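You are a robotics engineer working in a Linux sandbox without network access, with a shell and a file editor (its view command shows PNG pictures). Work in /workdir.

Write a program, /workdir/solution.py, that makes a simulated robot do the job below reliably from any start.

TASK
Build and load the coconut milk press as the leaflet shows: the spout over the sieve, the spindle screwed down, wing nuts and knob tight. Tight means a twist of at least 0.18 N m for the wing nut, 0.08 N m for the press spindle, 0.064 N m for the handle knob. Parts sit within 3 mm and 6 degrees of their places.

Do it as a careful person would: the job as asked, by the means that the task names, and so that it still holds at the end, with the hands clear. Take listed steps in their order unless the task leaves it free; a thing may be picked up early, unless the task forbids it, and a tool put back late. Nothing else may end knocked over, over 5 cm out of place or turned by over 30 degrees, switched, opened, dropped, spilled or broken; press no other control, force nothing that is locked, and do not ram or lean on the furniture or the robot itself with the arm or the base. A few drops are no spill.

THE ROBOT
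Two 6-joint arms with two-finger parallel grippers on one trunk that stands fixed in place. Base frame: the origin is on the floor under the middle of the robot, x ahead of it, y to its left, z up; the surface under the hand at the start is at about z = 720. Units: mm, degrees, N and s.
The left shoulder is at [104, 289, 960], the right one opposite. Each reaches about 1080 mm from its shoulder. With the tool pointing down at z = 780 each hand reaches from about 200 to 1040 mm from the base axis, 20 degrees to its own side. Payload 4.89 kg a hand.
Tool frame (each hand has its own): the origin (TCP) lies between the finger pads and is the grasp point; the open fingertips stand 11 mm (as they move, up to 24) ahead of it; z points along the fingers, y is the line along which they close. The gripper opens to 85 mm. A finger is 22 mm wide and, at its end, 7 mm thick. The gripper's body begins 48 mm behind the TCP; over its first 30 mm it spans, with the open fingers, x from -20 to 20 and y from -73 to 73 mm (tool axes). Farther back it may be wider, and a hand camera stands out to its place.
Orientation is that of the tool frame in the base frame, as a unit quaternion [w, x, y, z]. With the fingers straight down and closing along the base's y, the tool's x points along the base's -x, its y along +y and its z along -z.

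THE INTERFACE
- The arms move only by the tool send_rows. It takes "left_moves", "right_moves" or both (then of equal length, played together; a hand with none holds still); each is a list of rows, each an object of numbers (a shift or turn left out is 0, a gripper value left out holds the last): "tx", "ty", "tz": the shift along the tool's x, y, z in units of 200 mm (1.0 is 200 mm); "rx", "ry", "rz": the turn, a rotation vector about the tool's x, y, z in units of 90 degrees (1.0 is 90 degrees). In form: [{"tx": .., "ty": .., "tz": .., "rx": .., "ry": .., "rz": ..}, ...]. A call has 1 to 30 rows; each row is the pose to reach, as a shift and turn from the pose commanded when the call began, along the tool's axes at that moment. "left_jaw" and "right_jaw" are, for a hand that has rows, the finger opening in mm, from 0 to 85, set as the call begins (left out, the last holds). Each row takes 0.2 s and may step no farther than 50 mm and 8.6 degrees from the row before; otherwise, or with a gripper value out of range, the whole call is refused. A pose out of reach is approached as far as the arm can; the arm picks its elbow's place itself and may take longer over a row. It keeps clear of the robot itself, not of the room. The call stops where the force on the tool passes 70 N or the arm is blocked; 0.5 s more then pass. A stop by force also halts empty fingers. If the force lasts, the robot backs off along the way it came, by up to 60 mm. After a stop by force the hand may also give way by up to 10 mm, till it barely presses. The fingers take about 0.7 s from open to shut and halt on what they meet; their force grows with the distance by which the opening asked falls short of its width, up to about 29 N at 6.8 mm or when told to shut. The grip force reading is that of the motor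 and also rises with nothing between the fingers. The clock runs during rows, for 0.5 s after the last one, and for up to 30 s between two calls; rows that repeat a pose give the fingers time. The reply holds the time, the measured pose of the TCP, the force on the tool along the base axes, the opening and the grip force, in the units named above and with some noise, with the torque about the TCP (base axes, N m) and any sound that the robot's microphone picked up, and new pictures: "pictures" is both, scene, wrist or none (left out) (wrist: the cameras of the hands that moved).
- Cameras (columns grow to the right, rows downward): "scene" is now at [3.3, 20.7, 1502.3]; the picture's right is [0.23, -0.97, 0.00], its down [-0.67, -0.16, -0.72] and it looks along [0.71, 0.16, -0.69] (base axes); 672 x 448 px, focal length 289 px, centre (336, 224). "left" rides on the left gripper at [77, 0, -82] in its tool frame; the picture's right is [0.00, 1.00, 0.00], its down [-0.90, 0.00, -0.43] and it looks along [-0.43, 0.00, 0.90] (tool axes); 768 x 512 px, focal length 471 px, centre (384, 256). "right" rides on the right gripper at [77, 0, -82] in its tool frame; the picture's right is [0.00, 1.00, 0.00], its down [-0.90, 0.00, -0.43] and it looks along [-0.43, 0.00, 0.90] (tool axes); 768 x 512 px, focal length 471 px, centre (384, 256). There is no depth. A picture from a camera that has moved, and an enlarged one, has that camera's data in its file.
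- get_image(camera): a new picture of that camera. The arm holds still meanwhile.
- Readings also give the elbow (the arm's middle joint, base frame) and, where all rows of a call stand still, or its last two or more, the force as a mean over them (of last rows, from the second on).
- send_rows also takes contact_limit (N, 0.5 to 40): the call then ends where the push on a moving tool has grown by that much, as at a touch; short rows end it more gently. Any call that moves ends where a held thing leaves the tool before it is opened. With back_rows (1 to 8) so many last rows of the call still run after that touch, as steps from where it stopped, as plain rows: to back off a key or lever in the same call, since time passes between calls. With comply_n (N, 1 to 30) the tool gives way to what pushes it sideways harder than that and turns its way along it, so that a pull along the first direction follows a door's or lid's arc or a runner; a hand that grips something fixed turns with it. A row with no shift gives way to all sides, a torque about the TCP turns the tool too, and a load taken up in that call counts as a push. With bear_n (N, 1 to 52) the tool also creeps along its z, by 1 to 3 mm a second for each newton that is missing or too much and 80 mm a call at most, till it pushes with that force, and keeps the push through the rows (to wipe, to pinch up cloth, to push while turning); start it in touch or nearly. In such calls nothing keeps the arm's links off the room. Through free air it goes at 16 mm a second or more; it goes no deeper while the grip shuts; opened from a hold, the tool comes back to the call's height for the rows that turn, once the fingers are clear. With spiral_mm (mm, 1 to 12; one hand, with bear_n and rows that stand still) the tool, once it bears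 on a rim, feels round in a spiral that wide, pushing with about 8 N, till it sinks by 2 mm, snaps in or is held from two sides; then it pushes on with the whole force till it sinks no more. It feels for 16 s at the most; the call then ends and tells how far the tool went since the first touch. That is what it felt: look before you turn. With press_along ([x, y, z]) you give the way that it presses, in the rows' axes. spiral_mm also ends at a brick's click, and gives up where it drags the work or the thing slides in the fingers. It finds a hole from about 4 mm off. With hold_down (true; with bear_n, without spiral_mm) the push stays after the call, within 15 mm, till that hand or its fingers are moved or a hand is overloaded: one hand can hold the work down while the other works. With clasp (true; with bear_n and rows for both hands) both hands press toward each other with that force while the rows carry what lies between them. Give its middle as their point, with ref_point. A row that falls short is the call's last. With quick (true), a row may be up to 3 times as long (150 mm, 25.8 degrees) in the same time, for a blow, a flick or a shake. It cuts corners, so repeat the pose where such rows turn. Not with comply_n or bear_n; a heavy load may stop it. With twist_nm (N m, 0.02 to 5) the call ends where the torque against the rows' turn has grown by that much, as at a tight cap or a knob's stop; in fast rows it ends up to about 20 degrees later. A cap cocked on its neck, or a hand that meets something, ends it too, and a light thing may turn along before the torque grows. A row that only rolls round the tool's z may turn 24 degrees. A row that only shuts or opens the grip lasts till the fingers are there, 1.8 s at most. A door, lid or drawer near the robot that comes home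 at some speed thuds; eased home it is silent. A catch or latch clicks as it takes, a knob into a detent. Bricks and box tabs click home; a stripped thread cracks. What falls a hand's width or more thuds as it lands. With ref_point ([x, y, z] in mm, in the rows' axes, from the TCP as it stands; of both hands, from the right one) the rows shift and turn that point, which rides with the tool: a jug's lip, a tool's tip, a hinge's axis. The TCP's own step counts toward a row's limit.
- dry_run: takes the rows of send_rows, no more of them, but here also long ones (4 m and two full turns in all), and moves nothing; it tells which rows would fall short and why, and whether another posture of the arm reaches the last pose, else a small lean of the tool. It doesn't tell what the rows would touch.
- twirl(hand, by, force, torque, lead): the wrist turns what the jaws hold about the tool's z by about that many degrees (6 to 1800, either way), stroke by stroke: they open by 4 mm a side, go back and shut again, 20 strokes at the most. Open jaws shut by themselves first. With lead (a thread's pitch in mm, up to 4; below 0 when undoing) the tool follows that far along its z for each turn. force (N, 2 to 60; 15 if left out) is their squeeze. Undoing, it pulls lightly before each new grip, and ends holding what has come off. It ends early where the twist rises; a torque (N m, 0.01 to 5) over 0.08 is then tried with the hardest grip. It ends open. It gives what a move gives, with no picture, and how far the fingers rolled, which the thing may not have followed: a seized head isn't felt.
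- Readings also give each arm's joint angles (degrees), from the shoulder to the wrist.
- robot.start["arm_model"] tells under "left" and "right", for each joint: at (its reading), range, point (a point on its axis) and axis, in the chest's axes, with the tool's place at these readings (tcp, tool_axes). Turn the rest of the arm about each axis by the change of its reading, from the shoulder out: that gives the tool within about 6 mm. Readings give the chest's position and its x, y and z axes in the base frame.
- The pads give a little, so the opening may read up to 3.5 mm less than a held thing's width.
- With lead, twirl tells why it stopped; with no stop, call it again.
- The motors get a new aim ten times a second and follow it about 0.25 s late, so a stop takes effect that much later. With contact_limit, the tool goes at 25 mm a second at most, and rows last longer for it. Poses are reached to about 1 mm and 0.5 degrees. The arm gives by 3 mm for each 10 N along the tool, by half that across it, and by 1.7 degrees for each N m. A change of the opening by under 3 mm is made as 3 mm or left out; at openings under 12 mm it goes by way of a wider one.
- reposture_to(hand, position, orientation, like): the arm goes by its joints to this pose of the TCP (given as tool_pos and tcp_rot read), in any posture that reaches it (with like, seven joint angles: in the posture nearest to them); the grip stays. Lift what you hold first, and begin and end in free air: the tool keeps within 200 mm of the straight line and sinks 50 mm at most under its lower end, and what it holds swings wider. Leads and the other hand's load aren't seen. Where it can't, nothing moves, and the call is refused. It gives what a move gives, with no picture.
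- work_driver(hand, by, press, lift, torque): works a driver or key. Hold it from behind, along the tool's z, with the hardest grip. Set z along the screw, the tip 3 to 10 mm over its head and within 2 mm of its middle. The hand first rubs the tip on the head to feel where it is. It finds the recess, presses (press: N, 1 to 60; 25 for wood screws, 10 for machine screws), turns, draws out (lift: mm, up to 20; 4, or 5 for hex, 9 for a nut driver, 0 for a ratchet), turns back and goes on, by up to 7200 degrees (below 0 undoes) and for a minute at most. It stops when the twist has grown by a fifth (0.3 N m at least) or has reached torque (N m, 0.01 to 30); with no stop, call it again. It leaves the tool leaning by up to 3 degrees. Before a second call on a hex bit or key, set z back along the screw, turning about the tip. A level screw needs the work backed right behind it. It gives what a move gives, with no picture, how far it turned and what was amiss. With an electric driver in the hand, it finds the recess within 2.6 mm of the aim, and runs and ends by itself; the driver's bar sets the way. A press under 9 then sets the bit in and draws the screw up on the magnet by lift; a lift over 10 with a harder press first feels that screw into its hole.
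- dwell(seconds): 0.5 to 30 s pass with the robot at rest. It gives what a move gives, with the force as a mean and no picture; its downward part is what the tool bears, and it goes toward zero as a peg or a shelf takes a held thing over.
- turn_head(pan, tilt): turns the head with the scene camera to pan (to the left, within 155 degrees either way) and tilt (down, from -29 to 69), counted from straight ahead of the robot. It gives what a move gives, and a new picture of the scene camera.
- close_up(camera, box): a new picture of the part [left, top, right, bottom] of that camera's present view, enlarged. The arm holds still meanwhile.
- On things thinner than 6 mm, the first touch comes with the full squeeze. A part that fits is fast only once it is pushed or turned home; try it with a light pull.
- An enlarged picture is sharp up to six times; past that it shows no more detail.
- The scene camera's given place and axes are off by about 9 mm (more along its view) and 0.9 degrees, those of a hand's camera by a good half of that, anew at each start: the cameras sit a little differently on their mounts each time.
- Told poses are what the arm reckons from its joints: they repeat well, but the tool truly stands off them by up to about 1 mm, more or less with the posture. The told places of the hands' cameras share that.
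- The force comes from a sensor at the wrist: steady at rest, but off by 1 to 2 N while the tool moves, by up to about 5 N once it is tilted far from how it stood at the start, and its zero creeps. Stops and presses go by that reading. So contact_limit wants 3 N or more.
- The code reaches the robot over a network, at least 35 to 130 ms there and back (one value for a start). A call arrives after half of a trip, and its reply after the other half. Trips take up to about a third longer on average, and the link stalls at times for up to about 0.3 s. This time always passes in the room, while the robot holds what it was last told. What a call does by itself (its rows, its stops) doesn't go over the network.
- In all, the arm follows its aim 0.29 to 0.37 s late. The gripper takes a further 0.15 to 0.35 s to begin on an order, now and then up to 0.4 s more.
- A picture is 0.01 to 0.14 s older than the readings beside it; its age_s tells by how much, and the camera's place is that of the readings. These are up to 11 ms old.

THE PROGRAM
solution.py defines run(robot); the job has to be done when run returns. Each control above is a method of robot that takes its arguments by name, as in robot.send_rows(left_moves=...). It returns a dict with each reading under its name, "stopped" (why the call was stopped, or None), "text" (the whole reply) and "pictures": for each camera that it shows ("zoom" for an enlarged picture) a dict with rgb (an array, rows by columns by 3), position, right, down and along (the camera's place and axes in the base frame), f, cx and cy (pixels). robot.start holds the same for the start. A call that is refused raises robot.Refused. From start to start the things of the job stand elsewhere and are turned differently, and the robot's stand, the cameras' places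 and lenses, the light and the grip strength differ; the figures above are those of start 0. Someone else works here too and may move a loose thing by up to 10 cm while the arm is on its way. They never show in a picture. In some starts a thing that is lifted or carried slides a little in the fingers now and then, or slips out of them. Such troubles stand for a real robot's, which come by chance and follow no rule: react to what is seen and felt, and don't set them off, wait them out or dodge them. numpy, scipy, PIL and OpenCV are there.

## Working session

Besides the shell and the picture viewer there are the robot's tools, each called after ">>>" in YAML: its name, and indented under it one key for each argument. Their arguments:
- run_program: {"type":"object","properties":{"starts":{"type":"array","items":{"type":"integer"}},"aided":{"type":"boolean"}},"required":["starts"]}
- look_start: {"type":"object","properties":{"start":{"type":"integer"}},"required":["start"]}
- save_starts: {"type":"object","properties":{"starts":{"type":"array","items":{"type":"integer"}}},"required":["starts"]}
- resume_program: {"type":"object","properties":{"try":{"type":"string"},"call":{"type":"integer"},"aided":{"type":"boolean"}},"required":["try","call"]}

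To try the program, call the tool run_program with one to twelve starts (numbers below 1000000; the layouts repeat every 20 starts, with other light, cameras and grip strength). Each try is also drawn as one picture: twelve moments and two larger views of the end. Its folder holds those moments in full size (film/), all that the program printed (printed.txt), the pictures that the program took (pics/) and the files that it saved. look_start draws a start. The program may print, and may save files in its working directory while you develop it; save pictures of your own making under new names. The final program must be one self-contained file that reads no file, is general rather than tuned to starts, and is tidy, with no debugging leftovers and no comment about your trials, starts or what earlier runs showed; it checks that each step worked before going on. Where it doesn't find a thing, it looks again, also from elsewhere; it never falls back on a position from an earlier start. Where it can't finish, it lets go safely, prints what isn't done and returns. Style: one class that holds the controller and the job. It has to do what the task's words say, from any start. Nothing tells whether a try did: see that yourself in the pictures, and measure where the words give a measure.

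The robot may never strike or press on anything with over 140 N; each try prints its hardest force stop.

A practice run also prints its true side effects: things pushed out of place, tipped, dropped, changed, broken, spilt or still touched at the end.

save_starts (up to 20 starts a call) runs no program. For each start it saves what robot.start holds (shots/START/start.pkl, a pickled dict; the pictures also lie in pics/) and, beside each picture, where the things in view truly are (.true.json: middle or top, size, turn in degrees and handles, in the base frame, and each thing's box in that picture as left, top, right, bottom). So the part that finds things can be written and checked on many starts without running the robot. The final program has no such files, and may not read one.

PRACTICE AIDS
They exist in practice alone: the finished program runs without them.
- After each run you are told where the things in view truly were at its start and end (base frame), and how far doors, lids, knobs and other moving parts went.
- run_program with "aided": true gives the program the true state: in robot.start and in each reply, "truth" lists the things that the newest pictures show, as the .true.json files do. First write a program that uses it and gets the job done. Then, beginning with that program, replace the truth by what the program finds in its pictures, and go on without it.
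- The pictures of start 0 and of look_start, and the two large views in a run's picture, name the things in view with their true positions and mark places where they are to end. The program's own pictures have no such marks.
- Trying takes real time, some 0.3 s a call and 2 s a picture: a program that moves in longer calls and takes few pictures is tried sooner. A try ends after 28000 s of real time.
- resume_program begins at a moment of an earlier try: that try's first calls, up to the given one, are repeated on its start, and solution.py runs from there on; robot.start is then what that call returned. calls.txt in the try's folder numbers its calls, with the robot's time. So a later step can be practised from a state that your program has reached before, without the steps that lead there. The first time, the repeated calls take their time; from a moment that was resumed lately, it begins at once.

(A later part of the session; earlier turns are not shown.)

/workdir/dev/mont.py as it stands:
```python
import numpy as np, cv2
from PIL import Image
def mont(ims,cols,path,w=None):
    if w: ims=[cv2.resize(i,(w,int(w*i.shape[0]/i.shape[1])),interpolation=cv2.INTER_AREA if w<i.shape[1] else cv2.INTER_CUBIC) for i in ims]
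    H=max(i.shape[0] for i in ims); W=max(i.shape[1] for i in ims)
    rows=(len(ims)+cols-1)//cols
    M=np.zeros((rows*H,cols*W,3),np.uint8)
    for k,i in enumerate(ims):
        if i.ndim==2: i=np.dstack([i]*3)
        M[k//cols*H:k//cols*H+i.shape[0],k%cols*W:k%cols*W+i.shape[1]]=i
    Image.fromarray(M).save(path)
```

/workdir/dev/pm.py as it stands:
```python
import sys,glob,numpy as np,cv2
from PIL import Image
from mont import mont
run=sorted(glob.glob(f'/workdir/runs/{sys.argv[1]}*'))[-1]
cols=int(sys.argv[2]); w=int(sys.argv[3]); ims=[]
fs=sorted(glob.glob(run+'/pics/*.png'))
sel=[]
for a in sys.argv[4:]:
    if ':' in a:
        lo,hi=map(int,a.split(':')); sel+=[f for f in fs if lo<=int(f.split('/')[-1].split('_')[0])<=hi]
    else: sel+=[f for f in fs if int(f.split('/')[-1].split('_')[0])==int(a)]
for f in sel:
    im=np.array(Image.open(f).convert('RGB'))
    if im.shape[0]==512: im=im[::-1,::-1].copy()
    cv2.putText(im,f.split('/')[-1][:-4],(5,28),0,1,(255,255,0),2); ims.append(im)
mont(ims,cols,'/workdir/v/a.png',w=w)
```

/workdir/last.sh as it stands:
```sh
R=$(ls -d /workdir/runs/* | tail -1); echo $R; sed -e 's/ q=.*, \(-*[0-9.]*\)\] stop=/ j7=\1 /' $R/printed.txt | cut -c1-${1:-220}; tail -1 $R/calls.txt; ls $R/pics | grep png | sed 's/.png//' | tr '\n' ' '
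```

```bash
cd /workdir; bash last.sh 200 | grep -v ">> \[\]" | grep -v "roll -180"
```

```text
/workdir/runs/013_start7
[4] at t=236.0 p=[646.6, -223.7, 749.8] F=[-0.1, 0.3, 0.2] T=[-0.05, 0.01, 0.01] w=31.7 g=0.0 j7=6.0 None
[5] jaw 0 t=237.5 p=[647.5, -223.7, 749.5] F=[-0.2, 0.1, 0.2] T=[-0.02, -0.01, 0.01] w=16.7 g=39.9 j7=6.0 None
[6] up t=239.6 p=[646.2, -223.9, 1000.4] F=[0.3, 0.0, -0.5] T=[0.01, 0.08, 0.0] w=16.7 g=39.4 j7=6.0 None
[9] touch, flush at 940.7692307692307 t=247.7 p=[623.5, 33.4, 934.0] F=[0.9, 0.1, 0.4] T=[-0.02, 0.14, 0.03] w=16.7 g=39.6 j7=-81.7 stopped in row 13 (right hand): the force on the tool changed by as 
[10] roll 180 t=250.2 p=[624.1, 32.5, 933.2] F=[2.6, -2.1, 0.2] T=[-0.01, 0.04, 0.03] w=16.4 g=39.9 j7=98.1 None
[12] roll 180 t=256.5 p=[623.9, 32.2, 932.3] F=[3.5, -1.3, 0.2] T=[0.0, 0.02, 0.04] w=16.4 g=39.5 j7=98.5 None
[14] roll 180 t=262.5 p=[624.1, 32.3, 931.5] F=[2.0, -2.6, -0.3] T=[0.0, -0.04, 0.04] w=16.4 g=39.5 j7=98.1 None
[16] roll 180 t=268.7 p=[623.6, 32.8, 931.0] F=[0.9, -2.9, -0.1] T=[0.02, 0.06, 0.03] w=16.0 g=39.9 j7=98.2 None
[18] roll 180 t=275.0 p=[623.6, 32.3, 930.6] F=[2.3, -2.7, 0.5] T=[0.08, 0.0, 0.04] w=16.0 g=40.1 j7=98.1 None
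[20] roll 180 t=281.4 p=[623.7, 32.2, 929.7] F=[2.3, -3.0, 0.5] T=[0.01, 0.01, 0.04] w=15.7 g=39.5 j7=98.0 None
[22] roll 180 t=287.4 p=[623.7, 32.5, 929.4] F=[2.3, -2.6, -0.3] T=[0.02, 0.02, 0.03] w=15.7 g=40.2 j7=98.1 None
[24] roll 180 t=294.0 p=[623.7, 32.5, 928.9] F=[2.7, -2.7, -0.1] T=[-0.04, 0.05, 0.04] w=15.7 g=39.7 j7=98.2 None
[26] roll 180 t=300.2 p=[623.9, 32.2, 928.5] F=[1.8, -2.8, -0.1] T=[0.0, 0.01, 0.05] w=15.7 g=39.6 j7=98.1 None
[28] roll 180 t=306.6 p=[623.7, 32.7, 927.2] F=[-0.1, -3.5, 0.2] T=[0.02, 0.01, 0.05] w=15.7 g=40.3 j7=98.1 None
[30] roll 180 t=313.1 p=[624.0, 32.3, 926.8] F=[3.0, -2.7, -0.1] T=[-0.02, 0.06, 0.04] w=15.7 g=39.6 j7=98.1 None
[32] roll 180 t=319.8 p=[623.8, 32.7, 926.1] F=[0.1, 0.2, 0.4] T=[-0.05, 0.02, -0.12] w=15.7 g=39.8 j7=97.7 stopped in row 9 (right hand): the torque grew by the amount asked; the commanded pose is no
      >> ['stopped in row 9 (right hand): the torque grew by the amount asked; the commanded pose is now the measured one']
[33] weigh t=321.0 p=[623.8, 32.7, 926.1] F=[0.0, 0.0, 0.3] T=[0.01, 0.04, -0.03] w=15.7 g=40.0 j7=97.4 None
   TRUE press stand [718.0, 54.0, 817.0] 168.0 0 [720.0, 915.0]
   TRUE wing nut [624.0, 33.0, 911.0] 88.0 0 [901.0, 922.0]
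[35] roll 3 t=322.4 p=[623.8, 32.7, 926.1] F=[-0.5, 0.2, 0.4] T=[-0.05, 0.04, 0.17] w=15.7 g=40.1 j7=100.0 None
[36] roll 3 t=323.7 p=[623.8, 32.7, 926.1] F=[0.2, 0.1, 0.2] T=[-0.04, 0.0, 0.18] w=15.7 g=39.8 j7=103.2 None
[37] roll 3 t=325.0 p=[623.7, 32.7, 926.1] F=[0.7, -0.4, -0.2] T=[0.05, 0.15, 0.19] w=16.0 g=39.8 j7=106.0 None
[38] roll 3 t=326.3 p=[623.7, 32.7, 926.1] F=[-1.0, -0.2, 0.5] T=[-0.06, -0.06, 0.28] w=16.0 g=39.5 j7=108.8 None
[39] roll 3 t=327.6 p=[623.7, 32.8, 926.1] F=[-0.4, -0.2, 0.6] T=[-0.07, -0.03, 0.3] w=16.0 g=39.9 j7=111.9 None
[40] roll 3 t=328.9 p=[623.7, 32.8, 926.1] F=[0.6, 0.5, 0.1] T=[-0.02, 0.06, 0.31] w=16.0 g=39.3 j7=114.6 None
[41] jaw 44 t=330.2 p=[623.7, 32.8, 926.1] F=[0.3, 0.1, 0.1] T=[-0.02, 0.03, 0.01] w=43.9 g=0.1 j7=115.2 None
[42] up t=331.3 p=[623.5, 32.4, 999.5] F=[-0.2, -0.1, -0.5] T=[0.0, -0.02, 0.01] w=43.9 g=0.1 j7=115.2 None
   TRUE press stand [718.0, 54.0, 817.0] 168.0 0 [720.0, 915.0]
   TRUE wing nut [624.0, 33.0, 911.0] 75.0 0 [901.0, 922.0]
   TRUE wing nut [697.0, -383.0, 734.0] 173.0 0 [724.0, 745.0]
[46] at t=337.9 p=[697.4, -382.8, 749.5] F=[0.1, 0.1, 0.2] T=[-0.02, 0.04, 0.03] w=32.0 g=0.1 j7=-1.9 None
[47] jaw 0 t=343.6 p=[697.5, -382.7, 749.9] F=[1.0, 0.4, -0.2] T=[0.12, -0.07, -0.01] w=19.6 g=39.8 j7=-1.8 None
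[48] up t=345.7 p=[698.0, -383.3, 999.4] F=[0.2, 0.1, -0.3] T=[-0.01, 0.03, 0.0] w=4.0 g=35.7 j7=-2.1 None
[51] touch, flush at 940.7692307692307 t=352.1 p=[797.4, -6.1, 949.0] F=[0.4, -2.6, 1.3] T=[-0.09, 0.04, 0.03] w=4.0 g=36.2 j7=-89.3 stopped in row 4 (right hand): the force on the tool changed by as 
[52] roll 180 t=354.6 p=[794.2, -0.8, 948.8] F=[-3.7, 8.1, 3.4] T=[0.29, 0.09, 0.05] w=4.0 g=35.9 j7=90.0 None
[54] roll 180 t=362.1 p=[794.8, -2.0, 947.8] F=[-1.4, 7.1, 0.4] T=[0.2, 0.06, 0.06] w=4.0 g=36.4 j7=90.6 None
[56] roll 180 t=370.1 p=[795.2, -1.7, 946.5] F=[0.0, 6.8, 0.1] T=[0.19, 0.06, 0.04] w=4.0 g=36.1 j7=90.6 None
[58] roll 180 t=377.5 p=[795.0, -1.9, 946.2] F=[-3.0, 7.4, 0.3] T=[0.23, 0.08, 0.04] w=4.0 g=35.7 j7=90.5 None
[60] roll 180 t=384.7 p=[795.4, -2.2, 945.0] F=[-0.2, 6.4, 0.2] T=[0.26, 0.03, 0.04] w=4.0 g=35.7 j7=90.5 None
[62] roll 180 t=392.6 p=[795.3, -1.9, 944.7] F=[-0.3, 6.4, -0.1] T=[0.22, 0.01, 0.05] w=4.0 g=35.8 j7=90.7 None
[64] roll 180 t=400.0 p=[795.2, -1.9, 944.5] F=[-0.2, 6.5, 0.2] T=[0.21, 0.03, 0.04] w=4.0 g=35.5 j7=90.4 None
[66] roll 180 t=406.4 p=[795.4, -2.1, 944.0] F=[-0.4, 6.7, 0.1] T=[0.22, 0.08, 0.05] w=4.0 g=35.7 j7=90.8 None
[68] roll 180 t=413.1 p=[795.5, -2.7, 942.8] F=[-0.8, 6.1, -0.1] T=[0.04, -0.02, 0.04] w=4.0 g=36.0 j7=90.6 None
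[70] roll 180 t=421.0 p=[795.3, -2.3, 941.9] F=[-0.7, 6.7, 0.3] T=[0.18, 0.0, 0.06] w=4.0 g=36.4 j7=90.5 None
[72] roll 180 t=431.6 p=[795.7, -2.2, 941.7] F=[-1.3, 6.7, 0.3] T=[0.19, 0.0, 0.04] w=4.0 g=36.3 j7=90.5 None
[74] roll 180 t=441.2 p=[795.4, -2.5, 941.4] F=[-1.7, 6.7, 0.1] T=[0.19, 0.04, 0.06] w=4.0 g=36.0 j7=90.3 None
[76] roll 180 t=447.2 p=[796.5, -5.2, 941.2] F=[0.1, 0.0, 0.0] T=[0.0, 0.02, -0.12] w=4.0 g=36.1 j7=-81.0 stopped in row 4 (right hand): the torque grew by the amount asked; the commanded pose is now 
      >> ['stopped in row 4 (right hand): the torque grew by the amount asked; the commanded pose is now the measured one']
[77] weigh t=448.4 p=[796.5, -5.2, 941.2] F=[-0.3, -0.5, -0.1] T=[0.02, 0.0, -0.04] w=4.0 g=35.6 j7=-81.3 None
   TRUE press stand [719.0, 54.0, 817.0] 168.0 0 [720.0, 915.0]
   TRUE wing nut [796.0, -4.0, 911.0] -79.0 0 [901.0, 922.0]
[79] roll 3 t=449.8 p=[796.7, -5.2, 941.2] F=[0.1, -0.6, 0.4] T=[0.0, -0.02, 0.15] w=4.0 g=36.2 j7=-78.5 None
[80] roll 3 t=451.1 p=[796.7, -5.3, 941.2] F=[0.4, -0.2, 0.3] T=[0.0, 0.07, 0.13] w=4.0 g=35.4 j7=-75.7 None
[81] roll 3 t=452.4 p=[796.8, -5.3, 941.2] F=[0.6, -0.2, 0.4] T=[0.02, 0.05, 0.11] w=4.0 g=36.2 j7=-72.4 None
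[82] roll 3 t=453.7 p=[797.0, -5.3, 941.4] F=[3.6, 0.5, 0.2] T=[-0.01, -0.02, 0.17] w=4.0 g=36.0 j7=-69.6 None
[83] roll 3 t=455.0 p=[796.9, -5.7, 941.5] F=[3.6, 0.2, -0.1] T=[0.03, -0.03, 0.17] w=4.3 g=36.2 j7=-66.8 None
[84] roll 3 t=456.3 p=[797.1, -5.7, 941.5] F=[3.6, -0.1, 0.0] T=[0.03, -0.01, 0.27] w=4.3 g=35.9 j7=-64.0 None
[85] jaw 44 t=457.8 p=[796.1, -4.8, 941.2] F=[0.1, 0.0, 0.2] T=[0.0, 0.02, 0.01] w=43.9 g=0.1 j7=-63.4 None
[86] up t=458.9 p=[796.6, -4.6, 999.5] F=[0.1, -0.2, -0.2] T=[0.04, 0.01, 0.0] w=43.9 g=0.1 j7=-63.4 None
   TRUE press stand [719.0, 54.0, 817.0] 168.0 0 [720.0, 915.0]
   TRUE wing nut [796.0, -4.0, 911.0] -90.0 0 [901.0, 922.0]
[91] jaw 0 t=467.0 p=[712.7, -171.4, 794.6] F=[0.0, 0.1, 0.3] T=[-0.02, 0.01, 0.01] w=0.0 g=26.7 j7=9.9 None
[92] up t=468.9 p=[713.0, -171.4, 823.2] F=[0.0, -0.2, -0.3] T=[0.03, 0.01, 0.0] w=0.0 g=26.3 j7=9.9 None
[93] up t=470.6 p=[712.5, -171.5, 1020.2] F=[-0.2, 0.1, -0.4] T=[-0.01, -0.01, 0.01] w=0.0 g=26.6 j7=9.9 None
   TRUE press spindle [679.0, -192.0, 765.0] -98.0 0 [724.0, 805.0]
   TRUE press spindle [679.0, -192.0, 765.0] -98.0 0 [724.0, 805.0]
[98] touch, flush at 970.74 t=481.5 p=[709.8, 15.0, 959.1] F=[-0.1, -0.1, 0.5] T=[0.02, 0.0, 0.0] w=0.0 g=26.5 j7=-146.4 None
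   TRUE press spindle [679.0, -192.0, 765.0] -98.0 0 [724.0, 805.0]
[100] roll 300 t=485.4 p=[709.7, 14.9, 957.2] F=[-0.1, -0.2, 0.2] T=[0.03, 0.0, 0.02] w=0.0 g=26.4 j7=154.0 None
   TRUE press spindle [679.0, -192.0, 765.0] -98.0 0 [724.0, 805.0]
[102] roll -300 t=489.6 p=[709.5, 14.6, 957.0] F=[0.0, -0.3, 0.0] T=[0.05, 0.0, 0.01] w=36.0 g=0.1 j7=-146.5 None
[103] roll 300 t=493.9 p=[710.0, 14.8, 955.4] F=[0.0, -0.1, 0.2] T=[0.01, 0.01, 0.0] w=0.0 g=32.2 j7=153.8 None
   TRUE press spindle [679.0, -192.0, 765.0] -98.0 0 [724.0, 805.0]
[105] roll -300 t=498.3 p=[710.1, 15.0, 955.0] F=[-0.2, -0.2, 0.1] T=[0.03, -0.02, 0.02] w=36.0 g=0.2 j7=-146.6 None
[106] roll 300 t=502.6 p=[709.9, 14.7, 953.9] F=[0.2, 0.0, 0.2] T=[0.0, 0.04, 0.0] w=0.0 g=32.5 j7=154.1 None
   TRUE press spindle [679.0, -192.0, 765.0] -98.0 0 [724.0, 805.0]
[108] roll -300 t=507.0 p=[709.9, 15.0, 954.4] F=[-0.1, 0.2, 0.2] T=[-0.02, -0.01, 0.0] w=36.0 g=0.0 j7=-146.5 None
[109] twirl t=509.8 p=[709.9, 15.0, 954.4] F=[-0.2, 0.1, 0.2] T=[0.0, -0.02, -0.01] w=0.0 g=32.8 j7=-146.5 the jaws are shut, and hold nothing
      >> ['fingers rolled: 0.0', 'strokes: 0', 'stopped: the jaws are shut, and hold nothing']
   TRUE press spindle [679.0, -192.0, 765.0] -98.0 0 [724.0, 805.0]
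274 509.9 s get_image
196_scene 235_right 244_right 284_right 294_right 301_right 304_right 307_right 309_right 312_right 315_right 319_right 
```

```bash
cd /workdir; ls runs/013_start7/film; sed -n '200,216p' runs/013_start7/calls.txt; cd dev; python3 pm.py 013 2 700 235 244 284 294
```

```text
00_229s.png
01_230s.png
02_256s.png
03_272s.png
04_303s.png
05_320s.png
06_359s.png
07_381s.png
08_432s.png
09_455s.png
10_507s.png
11_510s.png
200 323.7 s send_rows
201 325.0 s send_rows
202 326.3 s send_rows
203 327.6 s send_rows
204 328.9 s send_rows
205 330.2 s send_rows
206 331.3 s send_rows
207 331.4 s get_image
208 334.3 s send_rows
209 336.4 s send_rows
210 337.9 s send_rows
211 343.6 s send_rows
212 345.7 s send_rows
213 349.4 s send_rows
214 350.7 s send_rows
215 352.1 s send_rows
216 354.6 s send_rows
```

View /workdir/v/a.png

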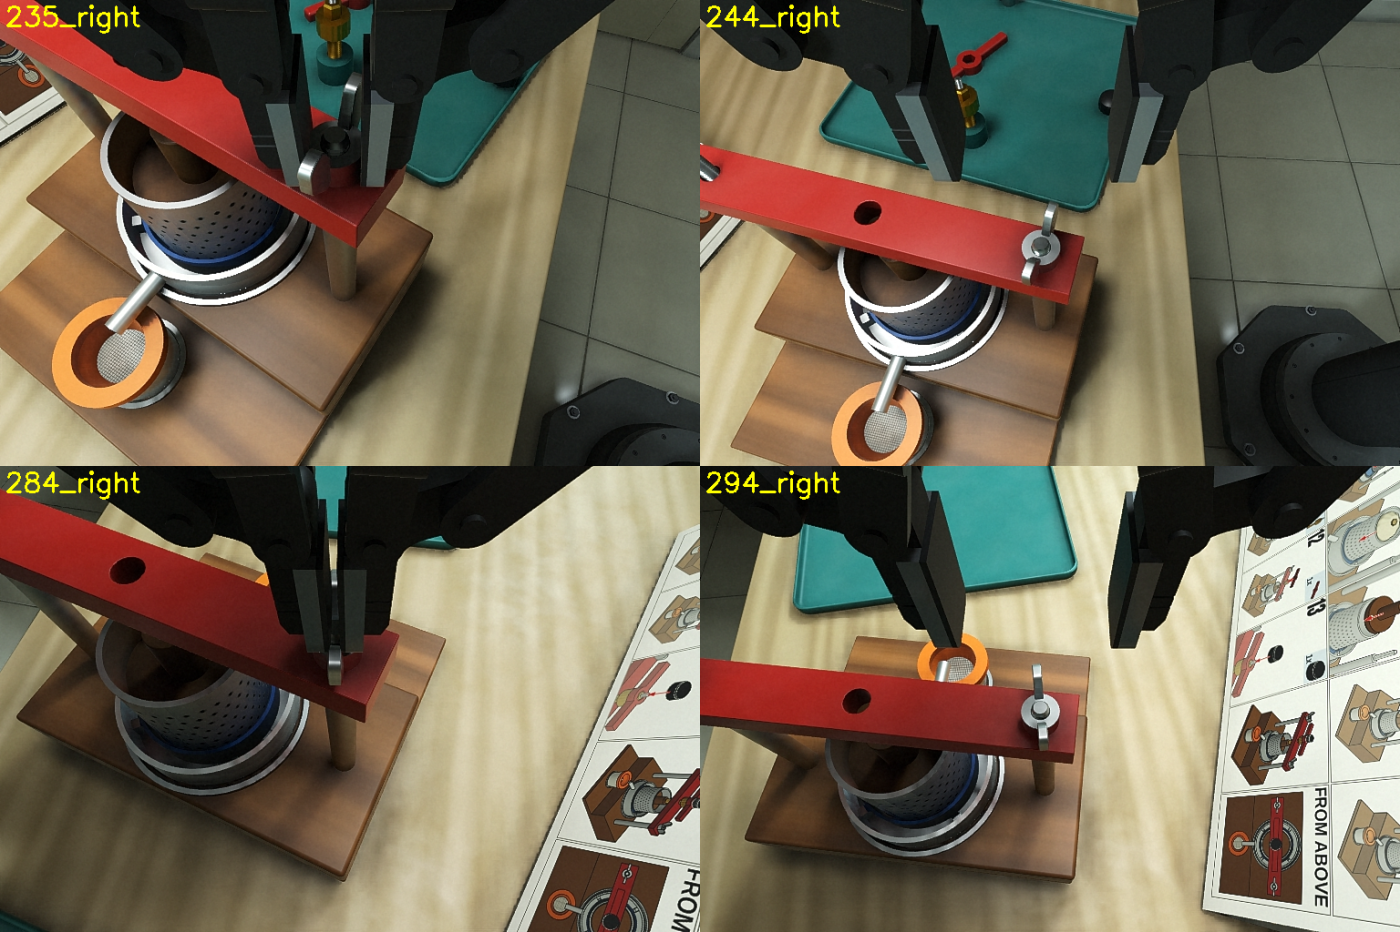

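View /workdir/runs/013_start7/film.png

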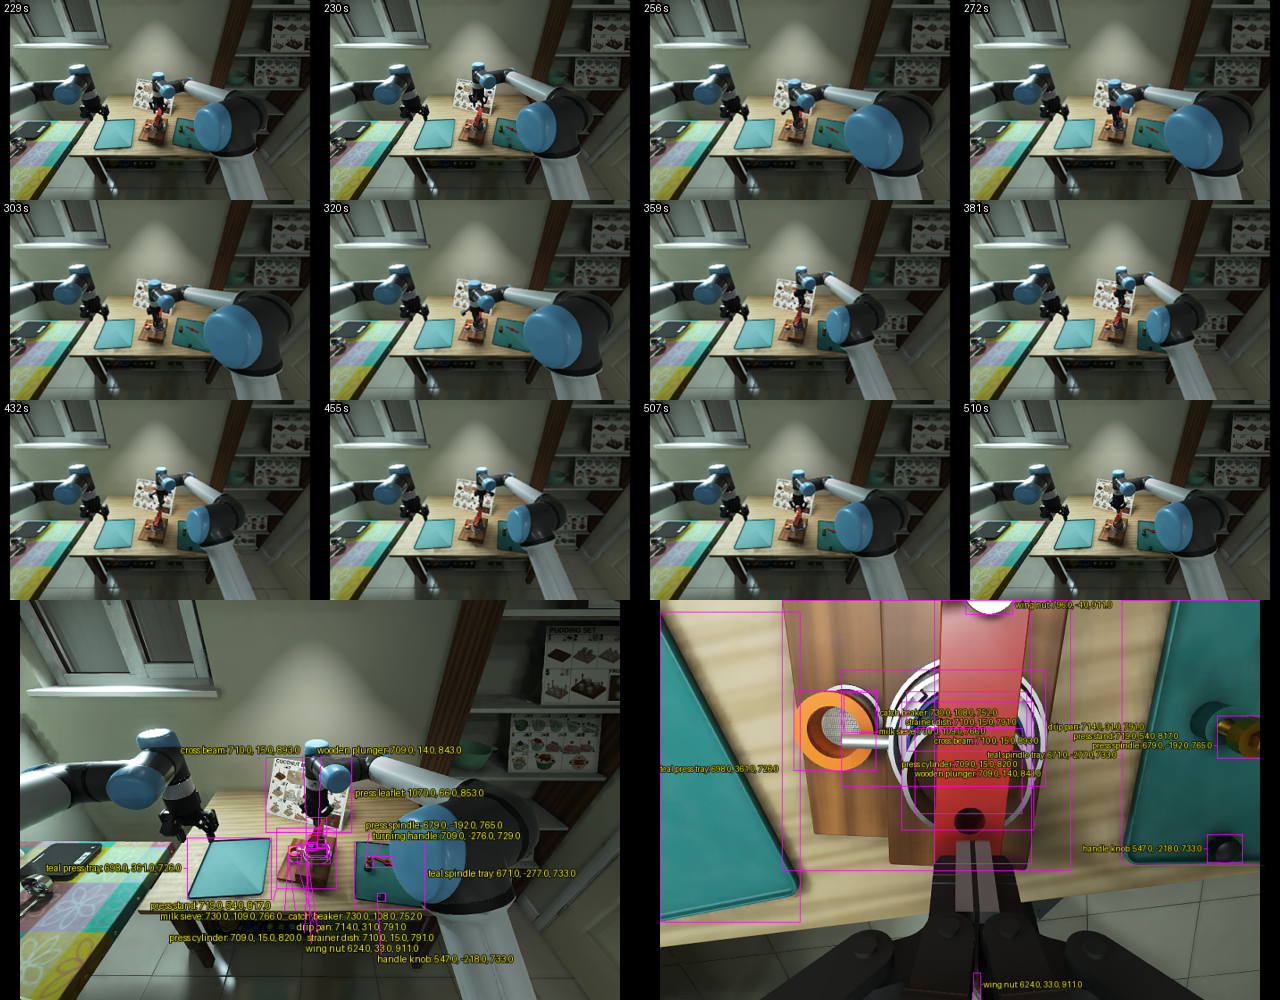

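```bash
cd /workdir; ls; ls dev runs; cat dev/base.py; cat dev/geo.py; cat last.sh; cat pm.py; cat tl.py
```

```text
dev
last.sh
pics
runs
shots
solution.py
start0
tl.py
v
dev:
ba1.pkl
ba1.py
ba2.py
base.py
geo.py
h.py
m3.py
mont.py
p1.py
pm.py
reach.py

runs:
002_start1
003_start0
004_start0
005_start0
006_start0
007_start12
008_start12
009_start7
010_start0
011_start7
012_start7
013_start7
import numpy as np, time
from scipy.spatial.transform import Rotation as Rot
def Rq(q): return Rot.from_quat([q[1],q[2],q[3],q[0]]).as_matrix()
def Rz(d): return Rot.from_euler('z',d,degrees=True).as_matrix()
def Ry(d): return Rot.from_euler('y',d,degrees=True).as_matrix()
def Rx(d): return Rot.from_euler('x',d,degrees=True).as_matrix()
DOWN=np.diag([-1.,1,-1])
CAM=np.array([77.,0,-82]); CAMA=np.array([-0.4305,0,0.9026])
class B:
    def __init__(s,robot):
        s.robot=robot; s.r=robot.start; s.n=0
        s.truth=robot.start.get('truth')
    def call(s,name,**k):
        r=getattr(s.robot,name)(**k); s.n+=1
        if 'left_tool_pos' in r: s.r=r
        if r.get('truth'): s.truth=r['truth']
        return r
    def pose(s,h): return np.array(s.r[h+'_tool_pos'],float),Rq(s.r[h+'_tcp_rot'])
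    def rows(s,h,p,R,step=40,rstep=8):
        p0,R0=s.pose(h)
        d=R0.T@(np.asarray(p,float)-p0); w=Rot.from_matrix(R0.T@R).as_rotvec(degrees=True)
        n=int(max(1,np.ceil(np.linalg.norm(d)/step),np.ceil(np.linalg.norm(w)/rstep)))
        return [dict(zip(('tx','ty','tz','rx','ry','rz'),map(float,np.r_[d/200,w/90]*(i+1)/n))) for i in range(n)]
    def go(s,h,p,R=None,jaw=None,step=40,hold=0,**k):
        if R is None: R=s.pose(h)[1]
        while True:
            rows=s.rows(h,p,R,step)
            last=len(rows)+hold<=30
            rows=rows[:30-hold]+[rows[:30-hold][-1]]*hold
            a={h+'_moves':rows}
            if jaw is not None: a[h+'_jaw']=jaw
            r=s.call('send_rows',**a,**k)
            if last or r['stopped']: return r
    def show(s,h,tag=''):
        r=s.r
        print(f"[{s.n}] {tag} t={r['t']} p={r[h+'_tool_pos']} F={r[h+'_contact_force']} T={r[h+'_wrist_torque']} w={r[h+'_gripper_width']} g={r[h+'_gripper_force']} q={r[h+'_joint angles']} stop={r['stopped']}")
    def thing(s,name,i=0):
        T=s.truth['things'] if isinstance(s.truth,dict) else s.truth
        return [t for t in T if t['name']==name][i]
    def lookat(s,h,target,dist,yaw=0,pitch=0,**k):
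        R=Rz(yaw)@Ry(-pitch)@DOWN
        p=np.asarray(target,float)-R@(CAM+dist*CAMA)
        return s.go(h,p,R,**k)
    def zoomat(s,h,pic,X,half):
        d=np.asarray(X,float)-pic['position']; z=d@pic['along']
        u=pic['cx']+pic['f']*(d@pic['right'])/z; v=pic['cy']+pic['f']*(d@pic['down'])/z
        w=half*pic['f']/z; H,W=pic['rgb'].shape[:2]
        box=[max(0,u-1.5*w),max(0,v-w),min(W,u+1.5*w),min(H,v+w)]
        return s.call('close_up',camera=h,box=[float(b) for b in box])
def tip(w): return float(np.interp(w,[0,12,25,40,56,70,85],[24.2,24.5,23.9,22.7,20.0,16.6,11]))
def yawof(R): return float(np.degrees(np.arctan2(-R[1,0],-R[0,0])))
def D(yaw,tilt=0): return Rz(yaw)@Ry(-tilt)@DOWN
class A(B):
    def stand(s):
        t=s.thing('press stand'); a=np.radians(t['yaw']); ex=np.array([np.cos(a),np.sin(a)]); ey=np.array([-ex[1],ex[0]])
        return np.array(t['centre'][:2])+40*ey,ex,ey,t['yaw']
    def jaw(s,h,w,n=1):
        r=s.call('send_rows',**{h+'_moves':[{}]*n,h+'_jaw':w}); s.show(h,f'jaw {w}'); return r
    def up(s,h,z,**k):
        p,R=s.pose(h); s.go(h,[p[0],p[1],z],R,**k); s.show(h,'up')
    def snap(s,X,half=70):
        p=s.robot.start['pictures']['scene'] if 'scene' in s.robot.start.get('pictures',{}) else None
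        if p is None:
            if not hasattr(s,'sc'): s.sc=s.call('get_image',camera='scene')['pictures']['scene']
            p=s.sc
        s.zoomat('scene',p,X,half)
    def pic(s,h): return s.call('get_image',camera=h)['pictures'][h]
    def weigh(s,h): s.call('dwell',seconds=0.6); s.show(h,'weigh')
    def tr(s,*names):
        for t in s.truth:
            if t['name'] in names: print('   TRUE',t['name'],t['centre'],t['yaw'],t['tilt'],t['foot_top_z'])
import numpy as np, cv2, pickle
from scipy.spatial.transform import Rotation as Rot
from scipy.optimize import least_squares
from scipy.ndimage import map_coordinates, gaussian_filter
from mont import mont
def cam(p,d=None):
    A=np.array([p['right'],p['down'],p['along']],float).T; C=np.array(p['position'],float)
    U,_,Vt=np.linalg.svd(A); A=U@Vt
    if d is not None:
        C=C+A@d[:3]; A=A@Rot.from_rotvec(d[3:6],degrees=True).as_matrix()
    return C,A,p['f'],np.array([p['cx'],p['cy']])
def proj(c,X):
    C,A,f,c0=c; q=(np.asarray(X,float)-C)@A
    return c0+f*q[...,:2]/q[...,2:]
def back(c,uv,z):
    C,A,f,c0=c; uv=np.asarray(uv,float); d=np.concatenate([(uv-c0)/f,np.ones(uv.shape[:-1]+(1,))],-1)@A.T
    return C+d*((z-C[2])/d[...,2:])
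def circ(c,r,n=90):
    a=np.arange(n)*2*np.pi/n
    return np.c_[c[0]+r*np.cos(a),c[1]+r*np.sin(a),np.full(n,c[2])]
def samp(img,uv):
    return map_coordinates(img,[uv[...,1]-0.5,uv[...,0]-0.5],order=1,mode='nearest')
def edges(p,c,cen,r,span,sign,n=90,chan=None):
    g=p['rgb'].astype(float); g=g.min(2) if chan is None else g@chan; g=gaussian_filter(g,0.8)
    s=np.linspace(-span,span,81); a=np.arange(n)*2*np.pi/n
    X=np.stack([cen[0]+(r+s)[None]*np.cos(a)[:,None],cen[1]+(r+s)[None]*np.sin(a)[:,None],np.full((n,len(s)),cen[2])],-1)
    uv=proj(c,X); v=samp(g,uv); d=np.gradient(v,axis=1)*sign if sign else np.abs(np.gradient(v,axis=1))
    k=d.argmax(1); H,W=g.shape
    P=uv[np.arange(n),k]; ok=(k>0)&(k<80)&(P[:,0]>2)&(P[:,0]<W-2)&(P[:,1]>2)&(P[:,1]<H-2)
    return P[ok]
def draw(p,c,curves,col=(0,255,0),im=None):
    im=p['rgb'].copy() if im is None else im
    for X in curves:
        uv=proj(c,X)-0.5
        cv2.polylines(im,[np.round(uv*16).astype(np.int32)],True,col,1,cv2.LINE_AA,4)
    return im
R=$(ls -d /workdir/runs/* | tail -1); echo $R; sed -e 's/ q=.*, \(-*[0-9.]*\)\] stop=/ j7=\1 /' $R/printed.txt | cut -c1-${1:-220}; tail -1 $R/calls.txt; ls $R/pics | grep png | sed 's/.png//' | tr '\n' ' '
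import json,pickle
for s in range(20):
    T={}
    st=pickle.load(open(f'shots/{s}/start.pkl','rb'))
    print('--- start',s, st['left_tool_pos'],st['right_tool_pos'],st['head pan, tilt'],[round(st['pictures'][c]['f']) for c in ('scene','left','right')], st['chest position'], st['pictures']['scene']['position'])
    seen=set()
    for c in ('scene','left','right'):
        d=json.load(open(f'shots/{s}/pics/000_{c}.true.json'))
        for t in d['things']:
            k=(t['name'],tuple(t['centre']))
            if k in seen: continue
            seen.add(k)
            print(f"   {t['name']:18s}",t['centre'],t['size'],t['yaw'],t['tilt'],t['foot_top_z'],{a:b for a,b in t.items() if a not in('name','centre','size','yaw','tilt','foot_top_z','box')})cat: pm.py: No such file or directory
```

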